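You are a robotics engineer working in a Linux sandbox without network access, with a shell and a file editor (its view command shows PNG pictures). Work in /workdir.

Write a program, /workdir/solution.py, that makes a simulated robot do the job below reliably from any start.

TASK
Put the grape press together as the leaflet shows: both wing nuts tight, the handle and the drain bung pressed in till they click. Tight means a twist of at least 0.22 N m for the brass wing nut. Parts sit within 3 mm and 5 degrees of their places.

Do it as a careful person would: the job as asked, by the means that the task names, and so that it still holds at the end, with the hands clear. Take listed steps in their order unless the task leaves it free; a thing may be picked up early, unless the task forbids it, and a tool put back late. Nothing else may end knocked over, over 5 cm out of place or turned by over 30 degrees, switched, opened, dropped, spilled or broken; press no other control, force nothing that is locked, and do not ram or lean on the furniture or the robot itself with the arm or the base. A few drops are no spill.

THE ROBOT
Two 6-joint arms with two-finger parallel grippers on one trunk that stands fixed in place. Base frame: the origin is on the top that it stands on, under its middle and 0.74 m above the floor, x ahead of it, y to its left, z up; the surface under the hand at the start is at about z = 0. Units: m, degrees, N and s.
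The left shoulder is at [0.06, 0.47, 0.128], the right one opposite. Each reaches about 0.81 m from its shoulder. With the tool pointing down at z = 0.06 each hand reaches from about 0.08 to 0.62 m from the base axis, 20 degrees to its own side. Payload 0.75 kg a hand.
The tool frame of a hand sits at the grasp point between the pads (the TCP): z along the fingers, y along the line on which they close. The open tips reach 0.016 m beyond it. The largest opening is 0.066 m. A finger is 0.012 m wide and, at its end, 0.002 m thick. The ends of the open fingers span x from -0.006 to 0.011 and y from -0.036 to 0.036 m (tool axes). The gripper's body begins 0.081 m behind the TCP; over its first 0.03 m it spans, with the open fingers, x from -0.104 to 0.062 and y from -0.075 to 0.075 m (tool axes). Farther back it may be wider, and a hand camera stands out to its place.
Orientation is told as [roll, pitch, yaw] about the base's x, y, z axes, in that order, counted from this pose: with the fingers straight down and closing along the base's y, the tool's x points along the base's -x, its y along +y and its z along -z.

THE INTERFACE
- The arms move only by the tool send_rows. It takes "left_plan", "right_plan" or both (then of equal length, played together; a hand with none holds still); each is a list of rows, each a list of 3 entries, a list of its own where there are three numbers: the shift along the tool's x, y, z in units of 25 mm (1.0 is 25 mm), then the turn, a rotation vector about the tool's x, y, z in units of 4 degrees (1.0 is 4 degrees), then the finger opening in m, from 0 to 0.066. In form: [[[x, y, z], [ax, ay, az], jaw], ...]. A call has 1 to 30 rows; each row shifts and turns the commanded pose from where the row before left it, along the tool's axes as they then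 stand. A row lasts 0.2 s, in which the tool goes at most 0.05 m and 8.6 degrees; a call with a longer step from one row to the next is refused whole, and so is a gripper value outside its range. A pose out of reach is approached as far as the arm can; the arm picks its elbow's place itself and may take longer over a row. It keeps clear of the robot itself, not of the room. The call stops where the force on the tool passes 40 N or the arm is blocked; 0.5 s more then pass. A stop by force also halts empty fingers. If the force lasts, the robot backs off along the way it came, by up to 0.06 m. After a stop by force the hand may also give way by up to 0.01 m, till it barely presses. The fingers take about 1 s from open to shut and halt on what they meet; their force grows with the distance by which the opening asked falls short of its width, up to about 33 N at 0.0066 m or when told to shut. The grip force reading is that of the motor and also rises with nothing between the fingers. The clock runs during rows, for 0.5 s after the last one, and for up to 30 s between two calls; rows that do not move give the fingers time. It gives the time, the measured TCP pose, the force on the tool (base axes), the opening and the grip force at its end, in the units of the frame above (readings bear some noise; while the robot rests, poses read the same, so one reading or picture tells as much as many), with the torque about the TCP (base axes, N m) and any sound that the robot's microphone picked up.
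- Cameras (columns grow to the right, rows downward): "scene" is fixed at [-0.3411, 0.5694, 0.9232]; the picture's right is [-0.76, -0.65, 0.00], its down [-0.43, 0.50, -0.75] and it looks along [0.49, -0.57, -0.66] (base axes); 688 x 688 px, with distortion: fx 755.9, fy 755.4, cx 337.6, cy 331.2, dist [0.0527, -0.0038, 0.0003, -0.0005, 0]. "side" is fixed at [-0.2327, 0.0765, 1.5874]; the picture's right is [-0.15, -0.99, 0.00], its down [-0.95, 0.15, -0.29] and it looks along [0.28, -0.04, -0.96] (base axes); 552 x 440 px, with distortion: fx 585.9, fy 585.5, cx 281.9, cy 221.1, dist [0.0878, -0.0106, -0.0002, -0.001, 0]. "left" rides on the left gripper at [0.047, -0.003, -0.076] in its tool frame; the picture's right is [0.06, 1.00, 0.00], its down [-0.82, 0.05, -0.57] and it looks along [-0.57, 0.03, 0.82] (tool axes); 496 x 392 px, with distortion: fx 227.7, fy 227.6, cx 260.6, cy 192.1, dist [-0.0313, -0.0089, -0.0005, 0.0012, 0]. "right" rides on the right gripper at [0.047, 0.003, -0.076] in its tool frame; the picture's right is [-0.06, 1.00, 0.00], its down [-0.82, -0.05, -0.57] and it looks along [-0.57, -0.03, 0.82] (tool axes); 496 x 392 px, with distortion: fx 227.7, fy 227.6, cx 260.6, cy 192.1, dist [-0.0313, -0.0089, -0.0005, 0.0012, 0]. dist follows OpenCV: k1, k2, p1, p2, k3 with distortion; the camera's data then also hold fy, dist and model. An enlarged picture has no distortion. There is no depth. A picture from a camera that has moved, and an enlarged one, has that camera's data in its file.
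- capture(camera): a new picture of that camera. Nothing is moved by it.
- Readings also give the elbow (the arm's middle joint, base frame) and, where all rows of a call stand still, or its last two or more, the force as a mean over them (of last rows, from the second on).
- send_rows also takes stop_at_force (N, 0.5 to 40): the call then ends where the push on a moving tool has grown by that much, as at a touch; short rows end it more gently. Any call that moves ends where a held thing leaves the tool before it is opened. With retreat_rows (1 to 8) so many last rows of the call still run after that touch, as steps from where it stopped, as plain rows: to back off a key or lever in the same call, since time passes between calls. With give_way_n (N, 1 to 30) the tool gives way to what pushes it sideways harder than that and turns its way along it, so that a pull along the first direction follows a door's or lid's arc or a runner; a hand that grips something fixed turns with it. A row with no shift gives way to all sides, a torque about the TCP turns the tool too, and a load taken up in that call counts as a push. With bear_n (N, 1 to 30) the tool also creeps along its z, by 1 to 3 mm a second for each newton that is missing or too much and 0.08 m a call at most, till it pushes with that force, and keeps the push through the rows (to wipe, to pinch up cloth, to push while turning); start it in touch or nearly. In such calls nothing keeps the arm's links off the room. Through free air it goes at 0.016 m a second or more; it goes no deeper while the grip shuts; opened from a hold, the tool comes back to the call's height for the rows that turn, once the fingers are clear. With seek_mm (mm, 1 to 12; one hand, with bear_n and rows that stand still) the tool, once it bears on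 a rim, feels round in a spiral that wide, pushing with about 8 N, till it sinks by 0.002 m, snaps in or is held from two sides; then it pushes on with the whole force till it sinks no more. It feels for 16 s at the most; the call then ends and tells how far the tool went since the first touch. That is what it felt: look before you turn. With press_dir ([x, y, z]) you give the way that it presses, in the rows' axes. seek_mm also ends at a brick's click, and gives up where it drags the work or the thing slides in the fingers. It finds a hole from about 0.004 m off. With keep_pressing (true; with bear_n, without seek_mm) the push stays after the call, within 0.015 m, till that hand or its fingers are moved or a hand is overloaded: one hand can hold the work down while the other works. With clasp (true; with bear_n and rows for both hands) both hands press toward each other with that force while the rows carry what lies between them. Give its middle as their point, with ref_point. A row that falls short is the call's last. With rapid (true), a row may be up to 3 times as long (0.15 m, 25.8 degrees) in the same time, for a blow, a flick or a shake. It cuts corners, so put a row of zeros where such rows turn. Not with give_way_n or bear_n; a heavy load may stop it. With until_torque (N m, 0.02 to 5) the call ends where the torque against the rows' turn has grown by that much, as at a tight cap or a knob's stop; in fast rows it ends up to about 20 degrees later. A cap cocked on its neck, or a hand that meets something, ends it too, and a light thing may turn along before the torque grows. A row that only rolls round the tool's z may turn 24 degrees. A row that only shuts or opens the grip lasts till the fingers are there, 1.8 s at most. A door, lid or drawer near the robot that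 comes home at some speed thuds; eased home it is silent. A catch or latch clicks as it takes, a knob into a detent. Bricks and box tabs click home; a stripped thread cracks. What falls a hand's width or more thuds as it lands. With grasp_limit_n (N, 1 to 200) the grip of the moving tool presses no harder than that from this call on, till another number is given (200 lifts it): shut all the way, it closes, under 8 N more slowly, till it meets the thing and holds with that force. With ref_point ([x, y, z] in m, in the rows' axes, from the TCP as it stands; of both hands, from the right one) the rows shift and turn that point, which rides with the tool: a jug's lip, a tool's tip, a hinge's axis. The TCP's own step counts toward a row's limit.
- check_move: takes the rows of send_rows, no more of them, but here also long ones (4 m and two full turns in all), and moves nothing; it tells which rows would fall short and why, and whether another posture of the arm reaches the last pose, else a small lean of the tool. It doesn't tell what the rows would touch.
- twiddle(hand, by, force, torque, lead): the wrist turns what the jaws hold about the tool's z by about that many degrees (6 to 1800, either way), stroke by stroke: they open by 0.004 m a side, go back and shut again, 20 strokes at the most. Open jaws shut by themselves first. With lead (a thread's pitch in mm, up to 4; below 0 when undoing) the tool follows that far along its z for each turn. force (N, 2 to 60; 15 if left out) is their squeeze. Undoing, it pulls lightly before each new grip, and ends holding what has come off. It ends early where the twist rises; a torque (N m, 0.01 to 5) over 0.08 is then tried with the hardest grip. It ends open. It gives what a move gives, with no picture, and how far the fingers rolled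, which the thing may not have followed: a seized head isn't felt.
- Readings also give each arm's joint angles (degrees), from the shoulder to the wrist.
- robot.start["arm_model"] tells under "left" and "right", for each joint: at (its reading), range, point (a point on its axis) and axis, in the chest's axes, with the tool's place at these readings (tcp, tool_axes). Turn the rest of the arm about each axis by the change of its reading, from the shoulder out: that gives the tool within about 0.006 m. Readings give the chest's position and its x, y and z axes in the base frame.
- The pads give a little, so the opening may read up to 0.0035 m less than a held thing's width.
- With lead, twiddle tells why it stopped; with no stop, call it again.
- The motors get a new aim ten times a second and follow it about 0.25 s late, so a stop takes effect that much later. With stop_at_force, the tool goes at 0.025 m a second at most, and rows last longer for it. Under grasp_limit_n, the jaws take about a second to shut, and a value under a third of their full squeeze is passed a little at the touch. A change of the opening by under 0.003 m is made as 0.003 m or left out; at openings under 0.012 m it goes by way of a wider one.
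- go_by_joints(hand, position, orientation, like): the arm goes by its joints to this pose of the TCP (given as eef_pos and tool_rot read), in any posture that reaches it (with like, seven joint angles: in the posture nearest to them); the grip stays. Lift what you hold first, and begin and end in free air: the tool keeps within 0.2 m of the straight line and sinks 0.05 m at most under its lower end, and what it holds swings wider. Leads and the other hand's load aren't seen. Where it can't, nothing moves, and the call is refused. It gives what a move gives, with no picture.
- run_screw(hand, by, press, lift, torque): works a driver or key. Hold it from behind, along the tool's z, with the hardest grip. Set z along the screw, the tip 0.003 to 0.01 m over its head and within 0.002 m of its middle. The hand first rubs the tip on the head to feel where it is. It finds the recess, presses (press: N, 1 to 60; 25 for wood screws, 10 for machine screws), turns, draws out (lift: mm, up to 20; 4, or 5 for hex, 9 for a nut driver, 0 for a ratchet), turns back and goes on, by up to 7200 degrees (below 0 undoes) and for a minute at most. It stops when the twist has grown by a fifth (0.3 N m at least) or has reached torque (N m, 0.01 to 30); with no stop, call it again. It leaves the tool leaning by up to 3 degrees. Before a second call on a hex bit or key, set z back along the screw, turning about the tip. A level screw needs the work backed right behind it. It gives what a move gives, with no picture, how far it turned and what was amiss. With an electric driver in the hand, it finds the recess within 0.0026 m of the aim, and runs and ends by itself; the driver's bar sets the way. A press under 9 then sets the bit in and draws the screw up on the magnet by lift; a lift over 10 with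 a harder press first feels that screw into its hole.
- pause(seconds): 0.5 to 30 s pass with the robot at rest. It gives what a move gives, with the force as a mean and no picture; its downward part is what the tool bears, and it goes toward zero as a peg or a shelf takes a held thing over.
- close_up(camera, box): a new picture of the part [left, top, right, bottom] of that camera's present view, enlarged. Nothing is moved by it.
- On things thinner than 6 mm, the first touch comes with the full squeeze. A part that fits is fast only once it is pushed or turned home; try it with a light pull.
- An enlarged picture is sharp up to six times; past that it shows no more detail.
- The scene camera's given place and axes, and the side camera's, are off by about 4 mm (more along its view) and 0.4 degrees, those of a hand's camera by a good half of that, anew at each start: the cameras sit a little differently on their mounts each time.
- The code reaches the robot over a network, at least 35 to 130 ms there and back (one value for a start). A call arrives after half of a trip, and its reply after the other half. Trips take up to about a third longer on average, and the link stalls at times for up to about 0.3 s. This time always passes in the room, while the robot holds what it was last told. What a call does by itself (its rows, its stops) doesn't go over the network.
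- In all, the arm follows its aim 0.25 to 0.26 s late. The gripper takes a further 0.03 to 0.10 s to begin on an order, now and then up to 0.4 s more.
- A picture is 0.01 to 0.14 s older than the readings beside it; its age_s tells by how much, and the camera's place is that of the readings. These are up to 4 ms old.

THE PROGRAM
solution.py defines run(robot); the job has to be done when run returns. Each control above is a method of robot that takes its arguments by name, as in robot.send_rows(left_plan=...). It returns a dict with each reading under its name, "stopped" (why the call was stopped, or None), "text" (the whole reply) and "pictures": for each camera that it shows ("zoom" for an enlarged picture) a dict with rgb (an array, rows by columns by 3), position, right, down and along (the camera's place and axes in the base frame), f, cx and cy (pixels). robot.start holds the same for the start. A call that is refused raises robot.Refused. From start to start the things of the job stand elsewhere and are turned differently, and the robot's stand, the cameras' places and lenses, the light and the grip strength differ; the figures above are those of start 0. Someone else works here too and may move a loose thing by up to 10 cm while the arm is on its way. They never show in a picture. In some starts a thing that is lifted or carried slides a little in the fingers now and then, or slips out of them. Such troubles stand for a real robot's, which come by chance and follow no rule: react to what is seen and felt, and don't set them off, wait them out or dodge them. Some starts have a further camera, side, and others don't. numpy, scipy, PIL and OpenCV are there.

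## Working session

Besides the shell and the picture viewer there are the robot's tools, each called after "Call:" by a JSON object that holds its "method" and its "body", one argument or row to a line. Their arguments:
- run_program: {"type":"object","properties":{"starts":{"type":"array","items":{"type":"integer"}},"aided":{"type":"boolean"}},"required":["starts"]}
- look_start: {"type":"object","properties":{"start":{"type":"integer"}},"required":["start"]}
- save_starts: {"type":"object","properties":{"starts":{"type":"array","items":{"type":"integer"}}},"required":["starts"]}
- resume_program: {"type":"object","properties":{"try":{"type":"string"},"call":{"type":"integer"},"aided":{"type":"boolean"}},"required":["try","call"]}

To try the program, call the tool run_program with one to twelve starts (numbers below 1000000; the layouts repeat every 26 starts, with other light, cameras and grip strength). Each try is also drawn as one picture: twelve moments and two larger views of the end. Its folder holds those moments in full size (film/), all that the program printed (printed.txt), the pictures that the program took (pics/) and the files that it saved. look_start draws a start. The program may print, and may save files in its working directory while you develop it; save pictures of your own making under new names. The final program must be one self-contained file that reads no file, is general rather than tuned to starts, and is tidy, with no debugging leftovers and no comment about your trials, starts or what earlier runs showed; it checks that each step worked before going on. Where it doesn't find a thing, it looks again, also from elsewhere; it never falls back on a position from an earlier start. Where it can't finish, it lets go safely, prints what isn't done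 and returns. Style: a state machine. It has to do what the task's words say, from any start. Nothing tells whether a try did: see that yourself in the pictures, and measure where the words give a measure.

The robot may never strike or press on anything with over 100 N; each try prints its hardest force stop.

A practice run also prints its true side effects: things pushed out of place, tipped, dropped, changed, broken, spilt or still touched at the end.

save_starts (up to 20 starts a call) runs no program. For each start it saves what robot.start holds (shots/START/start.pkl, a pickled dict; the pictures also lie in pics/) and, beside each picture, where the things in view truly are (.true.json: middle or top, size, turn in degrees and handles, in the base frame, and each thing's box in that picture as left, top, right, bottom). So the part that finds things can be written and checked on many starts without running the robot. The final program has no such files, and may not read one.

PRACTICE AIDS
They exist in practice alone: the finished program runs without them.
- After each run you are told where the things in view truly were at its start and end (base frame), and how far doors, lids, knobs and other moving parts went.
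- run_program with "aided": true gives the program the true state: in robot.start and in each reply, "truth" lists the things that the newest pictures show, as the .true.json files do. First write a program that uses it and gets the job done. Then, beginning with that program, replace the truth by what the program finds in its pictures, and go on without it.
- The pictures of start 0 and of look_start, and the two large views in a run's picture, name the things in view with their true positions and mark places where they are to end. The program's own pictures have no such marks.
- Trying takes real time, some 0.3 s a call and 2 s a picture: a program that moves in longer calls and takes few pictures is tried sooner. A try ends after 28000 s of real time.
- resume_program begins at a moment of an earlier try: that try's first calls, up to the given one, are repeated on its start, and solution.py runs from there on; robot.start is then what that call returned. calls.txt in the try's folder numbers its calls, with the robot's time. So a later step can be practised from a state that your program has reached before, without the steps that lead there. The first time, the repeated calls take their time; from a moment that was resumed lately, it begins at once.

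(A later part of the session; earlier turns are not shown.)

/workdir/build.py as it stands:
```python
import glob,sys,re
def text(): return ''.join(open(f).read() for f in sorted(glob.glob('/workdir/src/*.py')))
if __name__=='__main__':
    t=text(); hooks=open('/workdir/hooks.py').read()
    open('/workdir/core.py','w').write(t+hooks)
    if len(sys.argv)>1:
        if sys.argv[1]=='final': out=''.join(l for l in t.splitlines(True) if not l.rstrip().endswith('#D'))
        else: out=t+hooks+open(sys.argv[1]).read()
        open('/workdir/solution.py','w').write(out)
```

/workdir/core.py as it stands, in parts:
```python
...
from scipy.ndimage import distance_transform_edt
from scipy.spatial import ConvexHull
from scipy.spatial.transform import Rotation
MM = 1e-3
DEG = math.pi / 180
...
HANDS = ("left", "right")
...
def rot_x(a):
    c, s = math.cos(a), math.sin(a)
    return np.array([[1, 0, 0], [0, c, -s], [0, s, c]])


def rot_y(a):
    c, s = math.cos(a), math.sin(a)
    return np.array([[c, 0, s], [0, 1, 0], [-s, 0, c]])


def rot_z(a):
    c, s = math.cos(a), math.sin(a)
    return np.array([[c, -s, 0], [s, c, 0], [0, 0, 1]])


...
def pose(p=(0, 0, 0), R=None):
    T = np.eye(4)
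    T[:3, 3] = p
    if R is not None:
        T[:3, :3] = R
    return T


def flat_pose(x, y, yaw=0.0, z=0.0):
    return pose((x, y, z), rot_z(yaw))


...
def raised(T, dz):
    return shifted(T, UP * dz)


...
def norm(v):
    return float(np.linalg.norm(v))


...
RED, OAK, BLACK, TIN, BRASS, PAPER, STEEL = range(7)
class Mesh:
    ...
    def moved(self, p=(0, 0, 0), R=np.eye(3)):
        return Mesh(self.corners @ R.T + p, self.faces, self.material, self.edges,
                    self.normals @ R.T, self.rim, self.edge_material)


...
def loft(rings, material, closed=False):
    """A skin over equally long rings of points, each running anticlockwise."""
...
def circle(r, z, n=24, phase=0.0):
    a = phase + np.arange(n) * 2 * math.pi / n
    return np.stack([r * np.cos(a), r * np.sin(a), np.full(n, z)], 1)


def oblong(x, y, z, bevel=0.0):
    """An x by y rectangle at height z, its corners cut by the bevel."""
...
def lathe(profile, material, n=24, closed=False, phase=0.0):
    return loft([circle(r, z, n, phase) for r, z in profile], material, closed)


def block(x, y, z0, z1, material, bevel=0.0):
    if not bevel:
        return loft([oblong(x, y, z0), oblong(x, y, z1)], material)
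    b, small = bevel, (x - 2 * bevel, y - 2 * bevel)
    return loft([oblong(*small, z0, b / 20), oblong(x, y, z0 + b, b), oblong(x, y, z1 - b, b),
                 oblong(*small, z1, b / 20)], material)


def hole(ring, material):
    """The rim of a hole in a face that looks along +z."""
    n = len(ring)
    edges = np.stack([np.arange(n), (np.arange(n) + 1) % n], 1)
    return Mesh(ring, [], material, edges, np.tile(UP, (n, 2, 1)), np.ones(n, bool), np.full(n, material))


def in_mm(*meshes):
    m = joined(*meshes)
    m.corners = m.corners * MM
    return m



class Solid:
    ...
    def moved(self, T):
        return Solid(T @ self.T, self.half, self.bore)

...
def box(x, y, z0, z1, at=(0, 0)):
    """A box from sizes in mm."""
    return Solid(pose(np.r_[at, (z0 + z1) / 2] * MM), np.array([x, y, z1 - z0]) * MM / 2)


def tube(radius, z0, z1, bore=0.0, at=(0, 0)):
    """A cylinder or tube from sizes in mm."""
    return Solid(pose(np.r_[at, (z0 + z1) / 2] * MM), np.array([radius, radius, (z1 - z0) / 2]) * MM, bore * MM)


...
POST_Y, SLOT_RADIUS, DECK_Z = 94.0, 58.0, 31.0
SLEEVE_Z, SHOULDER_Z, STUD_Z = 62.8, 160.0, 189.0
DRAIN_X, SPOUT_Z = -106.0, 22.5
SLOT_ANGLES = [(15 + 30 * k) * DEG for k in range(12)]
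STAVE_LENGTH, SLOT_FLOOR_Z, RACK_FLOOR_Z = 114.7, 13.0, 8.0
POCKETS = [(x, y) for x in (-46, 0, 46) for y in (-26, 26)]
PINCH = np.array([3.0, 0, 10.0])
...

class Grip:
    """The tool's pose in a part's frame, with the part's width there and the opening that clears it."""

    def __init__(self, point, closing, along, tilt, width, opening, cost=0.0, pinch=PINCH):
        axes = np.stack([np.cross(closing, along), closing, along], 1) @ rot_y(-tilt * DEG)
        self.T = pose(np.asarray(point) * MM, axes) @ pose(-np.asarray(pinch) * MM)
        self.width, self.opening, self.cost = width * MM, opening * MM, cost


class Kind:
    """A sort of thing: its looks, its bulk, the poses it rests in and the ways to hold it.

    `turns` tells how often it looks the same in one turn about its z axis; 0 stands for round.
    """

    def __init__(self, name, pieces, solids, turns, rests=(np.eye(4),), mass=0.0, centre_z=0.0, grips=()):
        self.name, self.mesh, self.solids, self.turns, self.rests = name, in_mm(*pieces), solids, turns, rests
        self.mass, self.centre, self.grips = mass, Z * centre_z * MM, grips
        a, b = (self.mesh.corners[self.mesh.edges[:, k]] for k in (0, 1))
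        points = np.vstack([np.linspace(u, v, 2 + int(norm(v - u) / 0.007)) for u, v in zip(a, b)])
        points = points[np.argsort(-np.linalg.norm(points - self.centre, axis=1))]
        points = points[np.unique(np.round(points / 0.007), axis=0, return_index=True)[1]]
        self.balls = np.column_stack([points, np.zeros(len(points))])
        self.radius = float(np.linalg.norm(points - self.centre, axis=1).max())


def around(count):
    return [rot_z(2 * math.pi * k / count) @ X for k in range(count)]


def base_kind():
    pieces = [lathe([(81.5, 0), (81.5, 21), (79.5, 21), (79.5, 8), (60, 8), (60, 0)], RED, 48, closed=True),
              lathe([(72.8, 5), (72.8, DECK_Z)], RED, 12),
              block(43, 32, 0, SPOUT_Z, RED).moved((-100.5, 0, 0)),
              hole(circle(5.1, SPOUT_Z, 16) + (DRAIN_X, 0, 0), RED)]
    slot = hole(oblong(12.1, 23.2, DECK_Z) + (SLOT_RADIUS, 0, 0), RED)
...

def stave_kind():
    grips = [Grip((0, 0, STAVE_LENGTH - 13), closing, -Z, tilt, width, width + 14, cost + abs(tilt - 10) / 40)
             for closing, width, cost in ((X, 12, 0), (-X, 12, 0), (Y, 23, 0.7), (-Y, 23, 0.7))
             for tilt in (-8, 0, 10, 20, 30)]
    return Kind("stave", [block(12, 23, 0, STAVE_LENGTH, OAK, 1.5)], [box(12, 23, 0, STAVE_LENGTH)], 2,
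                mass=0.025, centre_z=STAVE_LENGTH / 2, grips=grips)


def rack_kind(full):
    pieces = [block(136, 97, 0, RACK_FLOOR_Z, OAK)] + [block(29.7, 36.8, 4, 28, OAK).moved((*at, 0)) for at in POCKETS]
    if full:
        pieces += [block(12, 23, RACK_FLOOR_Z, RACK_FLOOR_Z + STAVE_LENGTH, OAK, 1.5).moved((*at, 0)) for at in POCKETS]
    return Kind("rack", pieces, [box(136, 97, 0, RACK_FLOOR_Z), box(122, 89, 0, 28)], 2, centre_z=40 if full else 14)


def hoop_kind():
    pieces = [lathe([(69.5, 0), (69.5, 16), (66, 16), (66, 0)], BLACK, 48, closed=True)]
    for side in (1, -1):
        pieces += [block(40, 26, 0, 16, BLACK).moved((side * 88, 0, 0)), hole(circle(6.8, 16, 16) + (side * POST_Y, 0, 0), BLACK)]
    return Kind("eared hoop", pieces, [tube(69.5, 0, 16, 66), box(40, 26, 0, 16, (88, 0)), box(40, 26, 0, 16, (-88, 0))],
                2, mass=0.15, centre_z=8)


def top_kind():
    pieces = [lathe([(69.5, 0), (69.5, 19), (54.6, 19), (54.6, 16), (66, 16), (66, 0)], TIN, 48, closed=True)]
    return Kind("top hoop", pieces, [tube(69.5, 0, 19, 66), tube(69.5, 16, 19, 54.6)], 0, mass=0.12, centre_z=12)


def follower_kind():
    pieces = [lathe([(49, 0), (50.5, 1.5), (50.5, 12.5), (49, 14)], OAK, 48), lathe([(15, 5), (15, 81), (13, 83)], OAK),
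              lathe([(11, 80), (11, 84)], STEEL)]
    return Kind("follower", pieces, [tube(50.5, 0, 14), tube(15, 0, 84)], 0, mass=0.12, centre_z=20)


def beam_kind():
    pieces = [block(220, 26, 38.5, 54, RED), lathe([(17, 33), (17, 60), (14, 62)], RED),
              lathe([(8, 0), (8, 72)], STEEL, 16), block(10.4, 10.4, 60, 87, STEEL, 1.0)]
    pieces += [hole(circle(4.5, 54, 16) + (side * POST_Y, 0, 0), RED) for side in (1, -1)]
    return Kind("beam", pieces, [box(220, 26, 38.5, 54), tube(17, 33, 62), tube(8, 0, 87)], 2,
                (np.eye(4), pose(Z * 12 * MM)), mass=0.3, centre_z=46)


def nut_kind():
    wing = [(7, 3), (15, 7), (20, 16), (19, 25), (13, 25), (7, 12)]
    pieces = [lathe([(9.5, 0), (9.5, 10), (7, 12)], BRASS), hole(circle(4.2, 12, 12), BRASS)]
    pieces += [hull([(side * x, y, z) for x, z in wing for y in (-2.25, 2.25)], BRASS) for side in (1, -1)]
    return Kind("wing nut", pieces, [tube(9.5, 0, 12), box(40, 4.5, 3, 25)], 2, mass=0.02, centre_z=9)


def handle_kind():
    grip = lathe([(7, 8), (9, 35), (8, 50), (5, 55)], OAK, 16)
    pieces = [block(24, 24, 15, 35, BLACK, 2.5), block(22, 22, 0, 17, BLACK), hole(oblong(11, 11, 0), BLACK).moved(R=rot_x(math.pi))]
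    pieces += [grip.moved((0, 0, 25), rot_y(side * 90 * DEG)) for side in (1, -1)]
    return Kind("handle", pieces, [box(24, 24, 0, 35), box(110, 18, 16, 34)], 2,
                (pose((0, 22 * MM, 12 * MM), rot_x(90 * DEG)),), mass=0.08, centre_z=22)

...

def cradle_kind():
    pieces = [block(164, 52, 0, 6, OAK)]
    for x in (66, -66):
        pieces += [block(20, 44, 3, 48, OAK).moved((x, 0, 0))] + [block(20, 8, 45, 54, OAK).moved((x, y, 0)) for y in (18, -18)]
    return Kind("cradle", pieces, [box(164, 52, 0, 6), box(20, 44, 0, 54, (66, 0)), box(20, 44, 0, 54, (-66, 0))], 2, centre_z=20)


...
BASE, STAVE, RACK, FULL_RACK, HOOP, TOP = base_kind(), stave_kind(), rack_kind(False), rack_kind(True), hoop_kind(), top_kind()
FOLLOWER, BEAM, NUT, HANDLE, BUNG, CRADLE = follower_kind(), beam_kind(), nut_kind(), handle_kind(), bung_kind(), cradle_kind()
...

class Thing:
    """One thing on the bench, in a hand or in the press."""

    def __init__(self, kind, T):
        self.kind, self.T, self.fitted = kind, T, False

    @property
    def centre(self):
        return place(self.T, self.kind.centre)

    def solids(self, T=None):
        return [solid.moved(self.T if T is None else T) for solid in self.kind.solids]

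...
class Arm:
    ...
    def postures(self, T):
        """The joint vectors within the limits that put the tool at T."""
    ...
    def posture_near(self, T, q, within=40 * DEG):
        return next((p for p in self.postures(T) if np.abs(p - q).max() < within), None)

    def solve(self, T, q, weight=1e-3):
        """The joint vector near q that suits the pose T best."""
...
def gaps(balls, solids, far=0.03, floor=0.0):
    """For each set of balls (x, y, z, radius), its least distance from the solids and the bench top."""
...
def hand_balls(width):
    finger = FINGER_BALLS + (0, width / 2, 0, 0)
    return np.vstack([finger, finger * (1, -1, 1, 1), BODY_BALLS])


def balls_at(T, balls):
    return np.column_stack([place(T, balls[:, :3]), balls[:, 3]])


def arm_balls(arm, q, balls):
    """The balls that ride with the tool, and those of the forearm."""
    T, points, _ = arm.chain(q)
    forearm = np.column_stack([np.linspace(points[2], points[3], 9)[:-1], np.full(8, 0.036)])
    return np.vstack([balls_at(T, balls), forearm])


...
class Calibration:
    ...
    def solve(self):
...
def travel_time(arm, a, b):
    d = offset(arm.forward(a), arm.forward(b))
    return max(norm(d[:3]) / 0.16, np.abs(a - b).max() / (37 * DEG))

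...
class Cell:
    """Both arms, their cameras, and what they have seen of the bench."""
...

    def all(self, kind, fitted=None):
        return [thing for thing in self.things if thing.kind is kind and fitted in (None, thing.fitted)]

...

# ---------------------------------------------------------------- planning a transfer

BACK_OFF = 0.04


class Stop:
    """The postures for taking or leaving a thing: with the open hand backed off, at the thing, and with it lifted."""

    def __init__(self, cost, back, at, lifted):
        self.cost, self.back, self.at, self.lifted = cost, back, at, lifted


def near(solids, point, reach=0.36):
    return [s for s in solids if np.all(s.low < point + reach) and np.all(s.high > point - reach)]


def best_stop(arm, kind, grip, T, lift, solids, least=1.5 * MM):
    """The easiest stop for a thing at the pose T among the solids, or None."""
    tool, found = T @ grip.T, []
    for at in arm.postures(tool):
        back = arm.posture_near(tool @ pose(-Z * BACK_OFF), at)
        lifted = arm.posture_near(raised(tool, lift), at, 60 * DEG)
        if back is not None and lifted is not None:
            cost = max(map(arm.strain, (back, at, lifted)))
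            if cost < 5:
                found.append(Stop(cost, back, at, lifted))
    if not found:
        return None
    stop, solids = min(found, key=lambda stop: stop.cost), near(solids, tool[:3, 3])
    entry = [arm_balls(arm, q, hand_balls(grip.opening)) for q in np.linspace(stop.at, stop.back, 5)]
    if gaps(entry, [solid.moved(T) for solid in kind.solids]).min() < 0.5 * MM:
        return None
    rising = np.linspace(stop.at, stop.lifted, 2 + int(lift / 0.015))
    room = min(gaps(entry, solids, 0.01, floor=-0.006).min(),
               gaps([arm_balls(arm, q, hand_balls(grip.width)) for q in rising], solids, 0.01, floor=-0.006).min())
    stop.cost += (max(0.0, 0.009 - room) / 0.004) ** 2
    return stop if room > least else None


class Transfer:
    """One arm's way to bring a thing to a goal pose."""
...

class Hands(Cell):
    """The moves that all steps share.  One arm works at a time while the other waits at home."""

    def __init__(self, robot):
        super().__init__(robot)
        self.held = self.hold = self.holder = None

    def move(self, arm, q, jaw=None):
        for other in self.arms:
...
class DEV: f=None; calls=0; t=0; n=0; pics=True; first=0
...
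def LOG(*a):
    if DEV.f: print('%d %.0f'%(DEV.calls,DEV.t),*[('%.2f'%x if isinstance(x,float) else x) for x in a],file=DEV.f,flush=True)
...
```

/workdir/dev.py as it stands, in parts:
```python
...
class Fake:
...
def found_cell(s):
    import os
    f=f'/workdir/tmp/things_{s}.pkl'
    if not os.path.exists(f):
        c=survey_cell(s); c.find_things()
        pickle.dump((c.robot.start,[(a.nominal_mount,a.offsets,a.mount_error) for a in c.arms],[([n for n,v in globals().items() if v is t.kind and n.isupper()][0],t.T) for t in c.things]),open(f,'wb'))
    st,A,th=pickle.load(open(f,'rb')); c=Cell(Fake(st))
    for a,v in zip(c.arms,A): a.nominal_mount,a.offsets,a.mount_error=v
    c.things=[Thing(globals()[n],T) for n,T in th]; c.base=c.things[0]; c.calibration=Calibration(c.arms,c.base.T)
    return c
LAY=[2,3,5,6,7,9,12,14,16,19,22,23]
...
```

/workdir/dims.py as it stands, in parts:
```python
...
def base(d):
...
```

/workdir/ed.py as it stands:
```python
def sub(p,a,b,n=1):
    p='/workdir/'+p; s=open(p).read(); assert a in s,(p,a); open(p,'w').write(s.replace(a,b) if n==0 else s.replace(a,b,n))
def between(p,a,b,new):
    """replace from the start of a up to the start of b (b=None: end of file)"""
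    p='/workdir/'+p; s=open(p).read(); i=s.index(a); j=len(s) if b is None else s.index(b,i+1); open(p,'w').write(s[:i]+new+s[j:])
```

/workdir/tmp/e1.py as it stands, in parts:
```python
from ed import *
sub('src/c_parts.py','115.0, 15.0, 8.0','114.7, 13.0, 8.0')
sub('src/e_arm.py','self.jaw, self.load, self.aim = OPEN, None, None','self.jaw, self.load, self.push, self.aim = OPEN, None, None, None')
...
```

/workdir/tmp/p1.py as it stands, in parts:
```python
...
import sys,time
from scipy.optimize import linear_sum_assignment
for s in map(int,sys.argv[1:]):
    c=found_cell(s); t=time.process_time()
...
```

View /workdir/tmp/a.png

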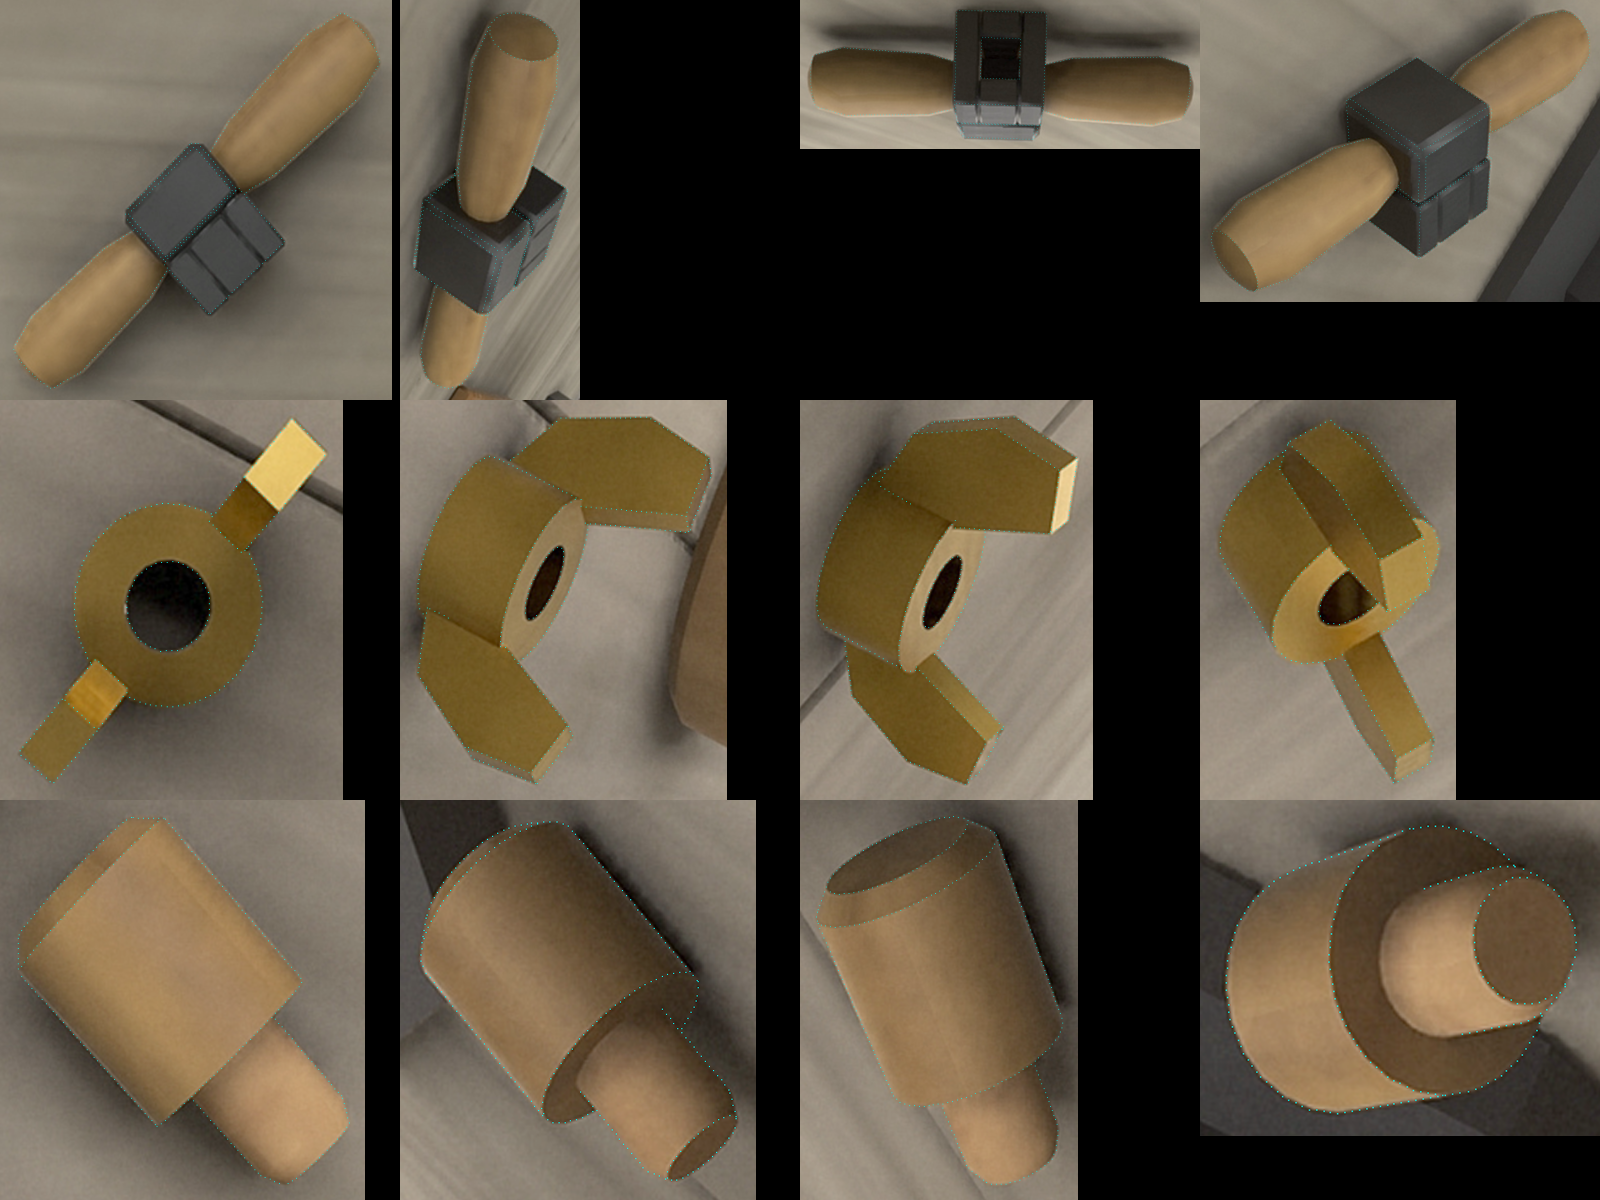

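```bash
cd /workdir && cat > tmp/e2.py <<'E'
from ed import *
between('src/c_parts.py','class Grip:','def around(','''class Grip:
    """The tool's pose in a part's frame, with the part's width there and the opening that clears it."""

    def __init__(self, point, closing, along, tilt, width, opening, cost=0.0):
        axes = np.stack([np.cross(closing, along), closing, along], 1) @ rot_y(-tilt * DEG)
        self.T = pose(np.asarray(point) * MM, axes) @ pose(-PINCH * MM)
        self.width, self.opening, self.cost = width * MM, opening * MM, cost
        self.release = min(self.opening, self.width + 9 * MM)


class Kind:
    """A sort of thing: its looks, its bulk, the poses it rests in and the ways to hold it.

    `turns` tells how often it looks the same in one turn about its z axis; 0 stands for round.
    """

    def __init__(self, name, pieces, solids, turns, rests=(np.eye(4),), mass=0.0, centre_z=0.0, grips=()):
        self.name, self.mesh, self.solids, self.turns, self.rests = name, in_mm(*pieces), solids, turns, rests
        self.mass, self.centre, self.grips = mass, Z * centre_z * MM, grips
        a, b = (self.mesh.corners[self.mesh.edges[:, k]] for k in (0, 1))
        points = np.vstack([np.linspace(u, v, 2 + int(norm(v - u) / 0.007)) for u, v in zip(a, b)])
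        points = points[np.argsort(-np.linalg.norm(points - self.centre, axis=1))]
        points = points[np.unique(np.round(points / 0.007), axis=0, return_index=True)[1]]
        self.balls = np.column_stack([points, np.zeros(len(points))])
        self.radius = float(np.linalg.norm(points - self.centre, axis=1).max())

    def alike(self, T):
        """The poses that cannot be told from T."""
        count = self.turns or 24
        if not self.turns and abs(T[2, 2]) < 0.7:
            T = T @ flat_pose(0, 0, math.atan2(T[2, 1], T[2, 0]))
        return [T @ flat_pose(0, 0, 2 * math.pi * k / count) for k in range(count)]


''')
between('src/c_parts.py','def stave_kind','def rack_kind','''def stave_kind():
    grips = [Grip((0, 0, STAVE_LENGTH - 8), closing, -Z, tilt, width, width + 14, cost + abs(tilt - 8) / 40)
             for closing, width, cost in ((X, 12, 0), (Y, 23, 0.4)) for tilt in (-8, 0, 8, 16, 24, 32)]
    rings = [oblong(9.2, 20.2, 0, 0.05), oblong(12, 23, 2.2, 1.4), oblong(12, 23, STAVE_LENGTH - 1.4, 1.4),
             oblong(9.2, 20.2, STAVE_LENGTH, 0.05)]
    return Kind("stave", [loft(rings, OAK)], [box(12, 23, 0, STAVE_LENGTH)], 2,
                mass=0.025, centre_z=STAVE_LENGTH / 2, grips=grips)


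''')
between('src/c_parts.py','def hoop_kind','def cradle_kind','''def hoop_kind():
    pieces = [lathe([(69.5, 0), (69.5, 16), (66, 16), (66, 0)], BLACK, 48, closed=True)]
    for side in (1, -1):
        pieces += [block(40, 26, 0, 16, BLACK).moved((side * 88, 0, 0)), hole(circle(6.7, 16, 16) + (side * POST_Y, 0, 0), BLACK)]
    grips = [Grip((83, 0, 10), Y, -Z, -tilt, 26, 42, 0) for tilt in ()]
    grips += [Grip((83, 0, 10), -Y, -Z, tilt, 26, 42, abs(tilt - 40) / 40) for tilt in (32, 40, 48)]
    return Kind("eared hoop", pieces, [tube(69.5, 0, 16, 66), box(40, 26, 0, 16, (88, 0)), box(40, 26, 0, 16, (-88, 0))],
                2, mass=0.15, centre_z=8, grips=grips)


def top_kind():
    pieces = [lathe([(69.5, 0), (69.5, 19), (54.6, 19), (54.6, 16), (66, 16), (66, 0)], TIN, 48, closed=True)]
    grips = [Grip((62, 0, 18), closing, -Z, tilt, 15, 31, abs(tilt - 10) / 40) for closing in (X, -X) for tilt in (0, 12, 24)]
    return Kind("top hoop", pieces, [tube(69.5, 0, 19, 66), tube(69.5, 16, 19, 54.6)], 0, mass=0.12, centre_z=12, grips=grips)


def follower_kind():
    pieces = [lathe([(47.5, 0), (50.5, 3), (50.5, 14)], OAK, 48), lathe([(15, 5), (15, 83.6)], OAK),
              lathe([(11, 80), (11, 84)], STEEL)]
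    grips = [Grip((0, 0, 73), Y, -Z, tilt, 30, 46, abs(tilt - 8) / 40) for tilt in (-10, 0, 10, 20, 30, 40)]
    return Kind("follower", pieces, [tube(50.5, 0, 14), tube(15, 0, 84)], 0, mass=0.12, centre_z=25, grips=grips)


def beam_kind():
    pieces = [block(220, 26, BAR_Z, BAR_Z + 16, RED), lathe([(17, 35), (17, 59), (14.5, 62)], RED),
              lathe([(7.5, 0), (7.5, 72)], STEEL, 16), block(10, 10, 60, SQUARE_Z, STEEL)]
    pieces += [hole(circle(4.4, BAR_Z + 16, 16) + (side * POST_Y, 0, 0), RED) for side in (1, -1)]
    grips = [Grip((0, 0, 50), Y, -Z, tilt, 34, 52, abs(tilt - 10) / 40) for tilt in (-10, 0, 10, 20, 30, 40)]
    return Kind("beam", pieces, [box(220, 26, BAR_Z, BAR_Z + 16), tube(17, 35, 62), tube(8, 0, SQUARE_Z)], 2,
                (np.eye(4), pose(Z * 12 * MM)), mass=0.3, centre_z=46, grips=grips)


def nut_kind():
    wing = [(8.5, 1), (16, 4.1), (20.3, 13), (19.4, 21.1), (12.9, 22.1), (8.5, 10.9)]
    wing = loft([np.array([(x, y, z) for x, z in wing]) for y in (2.2, -2.2)], BRASS)
    pieces = [lathe([(9.3, 0), (9.3, 11)], BRASS), hole(circle(4.2, 11, 12), BRASS), wing, wing.moved(R=rot_z(math.pi))]
    grips = [Grip((0, 0, 15), X, -Z, tilt, 40.4, 56, abs(tilt) / 30) for tilt in (0, 15, 30)]
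    return Kind("wing nut", pieces, [tube(9.3, 0, 11), box(40.4, 4.4, 3, 22)], 2, mass=0.03, centre_z=9, grips=grips)


def handle_kind():
    barrel = lathe([(5, 8), (8.1, 21.3), (9, 46), (7, 54.3)], OAK, 16)
    pieces = [block(23.4, 24, 15.4, 30.2, BLACK, 1), block(24, 24, 0, 15.8, BLACK),
              hole(oblong(10.5, 10.5, 0), BLACK).moved(R=rot_x(math.pi))]
    pieces += [barrel.moved((0, 0, 20.4), rot_y(side * 90 * DEG)) for side in (1, -1)]
    grips = [Grip((side * 30, 0, 20.4), rot_x(roll * DEG) @ Z * side, rot_x(roll * DEG) @ -Y, tilt, 16.8, 29,
                  abs(tilt) / 60 + abs(roll) / 60) for side in (1, -1) for roll in (0, 12, 24) for tilt in (-30, -15, 0, 15, 30, 45)]
    return Kind("handle", pieces, [box(24, 24, 0, 30), box(108, 16, 12.4, 28.4)], 2,
                (pose((0, 18 * MM, 12 * MM), rot_x(90 * DEG)),), mass=0.08, centre_z=18, grips=grips)


def bung_kind():
    pieces = [lathe([(9, 12), (9, 30), (7, 32)], OAK), lathe([(4, 0), (5, 2.2), (5, 14)], OAK, 16)]
    grips = [Grip((0, 0, 25), Y, -Z, tilt, 18, 34, abs(tilt - 45) / 40) for tilt in (-55, -45, 35, 45, 55, 62)]
    return Kind("bung", pieces, [tube(9, 12, 32), tube(5, 0, 12)], 0,
                (pose((-20 * MM, 0, 9 * MM), rot_y(90 * DEG)),), mass=0.005, centre_z=20, grips=grips)


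''')
sub('src/c_parts.py',"    grips = [Grip((83, 0, 10), Y, -Z, -tilt, 26, 42, 0) for tilt in ()]\n    grips +=","    grips =")
sub('src/c_parts.py','114.7, 13.0, 8.0','115.0, 12.8, 8.0\nBAR_Z, SQUARE_Z = 39.0, 87.0')
sub('src/c_parts.py','class Thing:','''class Seat:
    """A place in the press: the part's pose in the base's frame, and the heights over it at which the part may catch."""

    def __init__(self, name, kind, x, y, z, yaw, gates):
        self.name, self.kind, self.T = name, kind, flat_pose(x * MM, y * MM, yaw, z * MM)
        self.gates = [(gate - z) * MM for gate in gates]
        self.lift = self.gates[0] + 8 * MM


STAVE_TOP_Z, BEAM_Z = SLOT_FLOOR_Z + STAVE_LENGTH, SHOULDER_Z - BAR_Z
SLOTS = [Seat(f"stave {k + 1}", STAVE, SLOT_RADIUS * math.cos(a), SLOT_RADIUS * math.sin(a), SLOT_FLOOR_Z, a, [DECK_Z])
         for k, a in enumerate(np.take(SLOT_ANGLES, [2, 3, 8, 9, 1, 4, 7, 10, 0, 5, 6, 11]))]
HOOP_SEAT = Seat("eared hoop", HOOP, 0, 0, SLEEVE_Z, 90 * DEG, [STUD_Z, SHOULDER_Z, STAVE_TOP_Z])
TOP_SEAT = Seat("top hoop", TOP, 0, 0, STAVE_TOP_Z - 16, 0, [STAVE_TOP_Z])
FOLLOWER_SEAT = Seat("follower", FOLLOWER, 0, 0, DECK_Z, 0, [STAVE_TOP_Z + 3])
BEAM_SEAT = Seat("beam", BEAM, 0, 0, BEAM_Z, 90 * DEG, [STUD_Z - BAR_Z])
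NUT_SEATS = [Seat(f"{hand} wing nut", NUT, 0, side * POST_Y, SHOULDER_Z + 16, 0, [STUD_Z]) for hand, side in zip(HANDS, (1, -1))]
HANDLE_SEAT = Seat("handle", HANDLE, 0, 0, BEAM_Z + SQUARE_Z - 15, 90 * DEG, [BEAM_Z + SQUARE_Z])
BUNG_SEAT = Seat("bung", BUNG, DRAIN_X, 0, SPOUT_Z - 12, 0, [SPOUT_Z])


class Thing:''')
sub('src/c_parts.py','self.kind, self.T, self.fitted = kind, T, False','self.kind, self.T, self.seat = kind, T, None')
between('src/h_cell.py','    def all(','    def solids(','''    def all(self, kind):
        return [thing for thing in self.things if thing.kind is kind]

    def loose(self, kind):
        return [thing for thing in self.all(kind) if thing.seat is None]

''')
open('/workdir/src/i_plan.py','w').write('''

# ---------------------------------------------------------------- planning a transfer

BACK_OFF, LIFT = 0.04, 0.028
NEVER = 1e3


class Stop:
    """A place to take or leave a thing: its pose, and the postures backed off from it, at it, and with it lifted."""

    def __init__(self, cost=NEVER, T=None, back=None, at=None, lifted=None):
        self.cost, self.T, self.back, self.at, self.lifted = cost, T, back, at, lifted


def near(solids, point, reach=0.4):
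    return [s for s in solids if np.all(s.low < point + reach) and np.all(s.high > point - reach)]


def reachable_stops(arm, grip, poses, lift):
    for T in poses:
        tool = T @ grip.T
        for at in arm.postures(tool) if tool[2, 2] < 0.1 else ():
            back = arm.posture_near(tool @ pose(-Z * BACK_OFF), at)
            lifted = arm.posture_near(raised(tool, lift), at, 60 * DEG)
            if back is not None and lifted is not None:
                cost = max(map(arm.strain, (back, at, lifted)))
                if cost < 5:
                    yield Stop(cost, T, back, at, lifted)


def best_stop(arm, grip, poses, lift, solids, opening):
    """The easiest stop for a thing at one of the poses among the solids."""
    best, open_hand, shut_hand = Stop(), hand_balls(opening), hand_balls(grip.width)
    for stop in sorted(reachable_stops(arm, grip, poses, lift), key=lambda stop: stop.cost):
        if stop.cost >= best.cost:
            break
        tool = stop.T @ grip.T
        sweep = [arm_balls(arm, q, open_hand) for q in np.linspace(stop.at, stop.back, 4)]
        sweep += [arm_balls(arm, arm.solve(raised(tool, s * lift), stop.at + s * (stop.lifted - stop.at)), shut_hand)
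                  for s in np.linspace(0, 1, 2 + int(lift / 0.02))[1:]]
        room = min(gaps(sweep, near(solids, tool[:3, 3]), 0.01, floor=-0.005).min(), gaps(sweep[:1], []).min() * 3)
        stop.cost += (max(0.0, 0.009 - room) / 0.004) ** 2
        if room > 1.5 * MM and stop.cost < best.cost:
            best = stop
    return best


class Transfer:
    """One arm's way to bring a thing from where it is to another stop."""

    def __init__(self, arm, thing, grip, take, leave):
        self.arm, self.thing, self.grip, self.take, self.leave = arm, thing, grip, take, leave
        self.cost = grip.cost + take.cost + leave.cost
        if self.cost < NEVER:
            self.cost += 0.05 * travel_time(arm, take.lifted, leave.lifted)


def cheapest(options):
    return min(options, key=lambda option: option.cost)


class Planner(Cell):
    """Chooses the arm, the grip and the postures for a transfer."""

    def ways(self, kind):
        return [(arm, grip) for arm in self.arms for grip in kind.grips]

    def takes(self, thing, T=None, without=()):
        """For each arm and grip, the stop that takes a thing."""
        poses, solids = thing.kind.alike(thing.T if T is None else T), self.solids(thing, *without)
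        return [best_stop(arm, grip, poses, LIFT, solids, grip.opening) for arm, grip in self.ways(thing.kind)]

    def leaves(self, seat, solids):
        """For each arm and grip, the stop that leaves a part at its seat."""
        poses = seat.kind.alike(self.base.T @ seat.T)
        return [best_stop(arm, grip, poses, seat.lift, solids, grip.release) for arm, grip in self.ways(seat.kind)]

    def transfer(self, thing, takes, leaves):
        return cheapest(Transfer(arm, thing, grip, take, leave)
                        for (arm, grip), take, leave in zip(self.ways(thing.kind), takes, leaves))

    def share_out(self, seats):
        """The transfer for the first of some like seats that leaves the easiest parts for the others."""
        things, solids, leaves = self.loose(seats[0].kind), self.solids(), []
        for seat in seats:
            leaves.append(self.leaves(seat, solids))
            solids = solids + [solid.moved(self.base.T @ seat.T) for solid in seat.kind.solids]
        options = [[self.transfer(thing, takes, stops) for stops in leaves]
                   for thing, takes in ((thing, self.takes(thing)) for thing in things)]
        rows, columns = linear_sum_assignment([[min(option.cost, 12) for option in row] for row in options])
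        LOG('share', [(options[r][k].arm.hand[0], STAVE.grips.index(options[r][k].grip) if seats[0].kind is STAVE else 0, round(min(options[r][k].cost, 99), 1)) for k, r in sorted(zip(columns, rows))])  #D
        return options[rows[np.argmin(columns)]][0]


def carried_balls(kind, hold, width):
    return np.vstack([hand_balls(width), balls_at(hold, kind.balls)])
''')
sub('src/a_geom.py','from scipy.spatial import ConvexHull','from scipy.optimize import linear_sum_assignment\nfrom scipy.spatial import ConvexHull')
sub('src/j_hands.py','class Hands(Cell)','class Hands(Planner)')
sub('dev.py','c=Cell(Fake(st))','c=Hands(Fake(st))')
E
./py tmp/e2.py; python3 build.py; cat > tmp/p2.py <<'E'
from dev import *
import core,time
core.DEV.f=sys.stdout
for s in LAY:
    c=found_cell(s); t=time.time(); print(s,'y0 %.2f'%c.base.T[1,3],end=' '); c.share_out(SLOTS); t=time.time()-t
    for th,seat in zip(c.all(STAVE),SLOTS): th.T=c.base.T@seat.T; th.seat=seat
    out=[]
    for seat in [HOOP_SEAT,TOP_SEAT,FOLLOWER_SEAT,BEAM_SEAT,HANDLE_SEAT,BUNG_SEAT]:
        th=c.loose(seat.kind)[0]; A=c.takes(th); B=c.leaves(seat,c.solids(th)); p=c.transfer(th,A,B); n=len(A)//2
        m=lambda L:'%.0f'%min(99,min(x.cost for x in L))
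        out.append('%s %s%d %.1f (t %s/%s l %s/%s)'%(seat.name[:4],p.arm.hand[0],seat.kind.grips.index(p.grip),min(99,p.cost),m(A[:n]),m(A[n:]),m(B[:n]),m(B[n:])))
        th.T=c.base.T@seat.T; th.seat=seat
    print('   %.1fs'%t,' | '.join(out))
E
./py tmp/p2.py | sed "s/np.float64//g; s/[(']//g"
```

```text
2 y0 -0.10 0 0 share [r, 11, 1.2), r, 4, 0.6)), r, 5, 1.0), r, 3, 0.4)), r, 2, 0.3)), r, 3, 0.3)), l, 5, 2.3)), r, 0, 0.5)), r, 2, 0.3)), r, 4, 0.6)), r, 1, 1.0)), r, 2, 0.9))]
   1.6s eare l0 0.9 t 0/99 l 0/0) | top  r1 3.3 t 99/0 l 3/3) | foll r2 0.2 t 99/0 l 99/0) | beam l5 0.9 t 0/99 l 0/0) | hand l4 1.0 t 0/99 l 0/0) | bung r0 7.6 t 99/3 l 1/1)
3 y0 -0.10 0 0 share [r, 9, 0.7), r, 3, 0.3)), r, 8, 2.5)), r, 3, 0.4)), r, 2, 0.3)), r, 2, 0.3)), l, 5, 2.3)), r, 1, 0.7)), r, 2, 0.3)), r, 2, 0.3)), l, 4, 3.4)), r, 2, 0.9))]
   1.7s eare l0 1.2 t 1/99 l 0/0) | top  r4 3.4 t 99/0 l 3/3) | foll r2 0.2 t 99/0 l 99/0) | beam r4 0.9 t 0/0 l 0/0) | hand l4 0.8 t 0/99 l 0/0) | bung r0 7.8 t 99/3 l 1/1)
5 y0 -0.10 0 0 share [r, 10, 0.9), r, 3, 0.3)), r, 9, 0.9)), r, 3, 0.4)), r, 2, 0.4)), r, 3, 0.6)), r, 2, 0.3)), r, 0, 0.5)), r, 2, 0.4)), r, 2, 0.3)), r, 2, 0.9)), r, 2, 0.9))]
   1.7s eare l0 1.0 t 1/99 l 0/0) | top  r4 3.2 t 99/0 l 3/3) | foll r2 0.2 t 99/0 l 99/0) | beam l4 3.2 t 0/99 l 0/0) | hand l23 2.0 t 0/99 l 0/0) | bung r3 99.0 t 99/99 l 1/1)
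6 y0 -0.16 0 0 share [r, 9, 0.7), r, 3, 0.5)), r, 9, 0.9)), r, 3, 0.5)), r, 2, 0.3)), r, 2, 0.3)), r, 2, 0.3)), r, 0, 0.5)), r, 2, 0.3)), r, 2, 0.3)), l, 2, 99), l, 2, 99)]
   1.7s eare r0 1.6 t 1/1 l 0/0) | top  r1 3.2 t 99/0 l 99/3) | foll r2 0.3 t 99/0 l 99/0) | beam l2 99.0 t 0/99 l 99/0) | hand l4 1.1 t 0/99 l 0/0) | bung r1 7.0 t 99/3 l 1/1)
7 y0 -0.05 0 0 share [r, 8, 0.5)), l, 3, 0.4)), r, 3, 0.2)), r, 3, 0.7)), l, 2, 1.8)), l, 2, 1.1)), l, 4, 0.8)), r, 0, 0.6)), r, 2, 0.4)), l, 2, 1.1)), l, 3, 1.7)), r, 2, 1.0))]
   1.7s eare l0 2.2 t 2/99 l 0/0) | top  r1 3.3 t 99/0 l 3/3) | foll r2 0.2 t 99/0 l 2/0) | beam r3 0.3 t 0/0 l 0/0) | hand l4 2.9 t 0/99 l 0/0) | bung r1 6.9 t 99/3 l 1/1)
9 y0 0.10 0 0 share [l, 11, 1.3)), l, 3, 0.4)), l, 10, 0.9)), l, 3, 0.7)), l, 0, 0.5)), r, 5, 2.4)), l, 2, 0.3)), l, 2, 0.4)), l, 2, 0.4)), r, 5, 0.8)), r, 4, 2.9)), r, 4, 4.8))]
   1.5s eare r1 99.0 t 99/99 l 0/0) | top  r2 3.6 t 99/0 l 3/3) | foll l2 99.0 t 99/0 l 0/99) | beam l2 0.2 t 0/99 l 0/0) | hand l2 0.6 t 0/99 l 0/0) | bung r0 11.5 t 99/6 l 1/1)
12 y0 -0.10 0 0 share [r, 10, 0.9), l, 5, 5.2)), r, 9, 3.3)), r, 3, 0.4)), r, 2, 0.4)), r, 2, 0.3)), l, 5, 2.7)), r, 0, 0.5)), r, 2, 0.4)), l, 4, 3.0)), l, 4, 3.5)), r, 2, 0.9))]
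   1.6s eare l0 1.0 t 1/99 l 0/0) | top  r4 3.2 t 99/0 l 3/3) | foll r2 0.2 t 99/0 l 99/0) | beam l5 0.8 t 0/3 l 0/0) | hand l18 3.3 t 0/99 l 0/0) | bung r1 6.7 t 99/2 l 1/1)
14 y0 0.00 0 0 share [l, 8, 0.5)), l, 3, 0.4)), r, 3, 0.2)), r, 3, 2.1)), l, 1, 0.7)), l, 2, 0.3)), l, 3, 0.3)), r, 2, 0.9)), r, 4, 0.7)), r, 2, 0.3)), l, 2, 0.9)), r, 2, 1.1))]
   1.9s eare l0 1.2 t 1/99 l 0/0) | top  r4 3.3 t 99/0 l 3/3) | foll r2 0.8 t 99/0 l 0/0) | beam l3 0.6 t 0/99 l 0/0) | hand l28 5.6 t 1/99 l 0/0) | bung r0 7.4 t 99/3 l 1/1)
16 y0 0.10 0 0 share [l, 3, 0.3), l, 5, 1.9)), l, 5, 0.6), l, 3, 0.9)), l, 0, 0.5)), r, 5, 2.1)), l, 2, 0.3)), l, 5, 3.4)), l, 2, 0.3)), r, 5, 0.9)), r, 4, 3.0)), l, 2, 0.9))]
   1.6s eare l0 1.0 t 1/99 l 0/0) | top  r2 3.5 t 0/0 l 3/3) | foll l2 99.0 t 99/0 l 0/99) | beam l2 0.2 t 0/99 l 0/0) | hand l20 0.6 t 0/99 l 0/0) | bung r1 7.9 t 99/3 l 1/1)
19 y0 0.10 0 0 share [l, 11, 1.2)), l, 5, 1.9)), l, 9, 0.7), l, 3, 0.6)), l, 0, 0.5)), r, 5, 2.1)), l, 2, 0.3)), l, 2, 0.3)), l, 2, 0.4)), r, 5, 0.9)), r, 4, 2.9)), l, 2, 0.9))]
   1.6s eare r1 99.0 t 99/99 l 0/0) | top  r2 3.7 t 99/0 l 3/3) | foll l2 99.0 t 99/0 l 0/99) | beam l2 0.1 t 0/99 l 0/0) | hand l2 0.5 t 0/99 l 0/0) | bung l3 99.0 t 99/99 l 1/1)
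22 y0 0.10 0 0 share [l, 11, 1.2)), l, 3, 0.3)), l, 11, 1.2)), l, 3, 0.6)), l, 0, 0.5)), r, 5, 2.4)), l, 2, 0.3)), l, 2, 0.3)), l, 2, 0.5)), r, 5, 0.8)), r, 4, 3.0)), r, 4, 5.3))]
   1.5s eare r1 99.0 t 99/99 l 0/0) | top  r2 3.6 t 1/0 l 3/3) | foll l2 99.0 t 99/0 l 0/99) | beam l2 0.2 t 0/99 l 0/0) | hand l2 0.5 t 0/99 l 0/0) | bung l3 99.0 t 99/99 l 1/1)
23 y0 0.10 0 0 share [l, 10, 1.0)), l, 3, 0.3)), l, 9, 0.7)), l, 3, 0.5)), l, 0, 0.5)), r, 5, 2.7)), l, 2, 0.3)), l, 2, 0.3)), l, 2, 0.3)), r, 5, 0.9)), r, 4, 2.9)), r, 4, 5.8))]
   1.5s eare l0 1.0 t 1/99 l 0/0) | top  r2 3.7 t 3/0 l 3/3) | foll l2 99.0 t 99/0 l 0/99) | beam l2 0.1 t 0/99 l 0/0) | hand l2 0.5 t 0/99 l 0/0) | bung r0 7.9 t 99/2 l 1/1)
```

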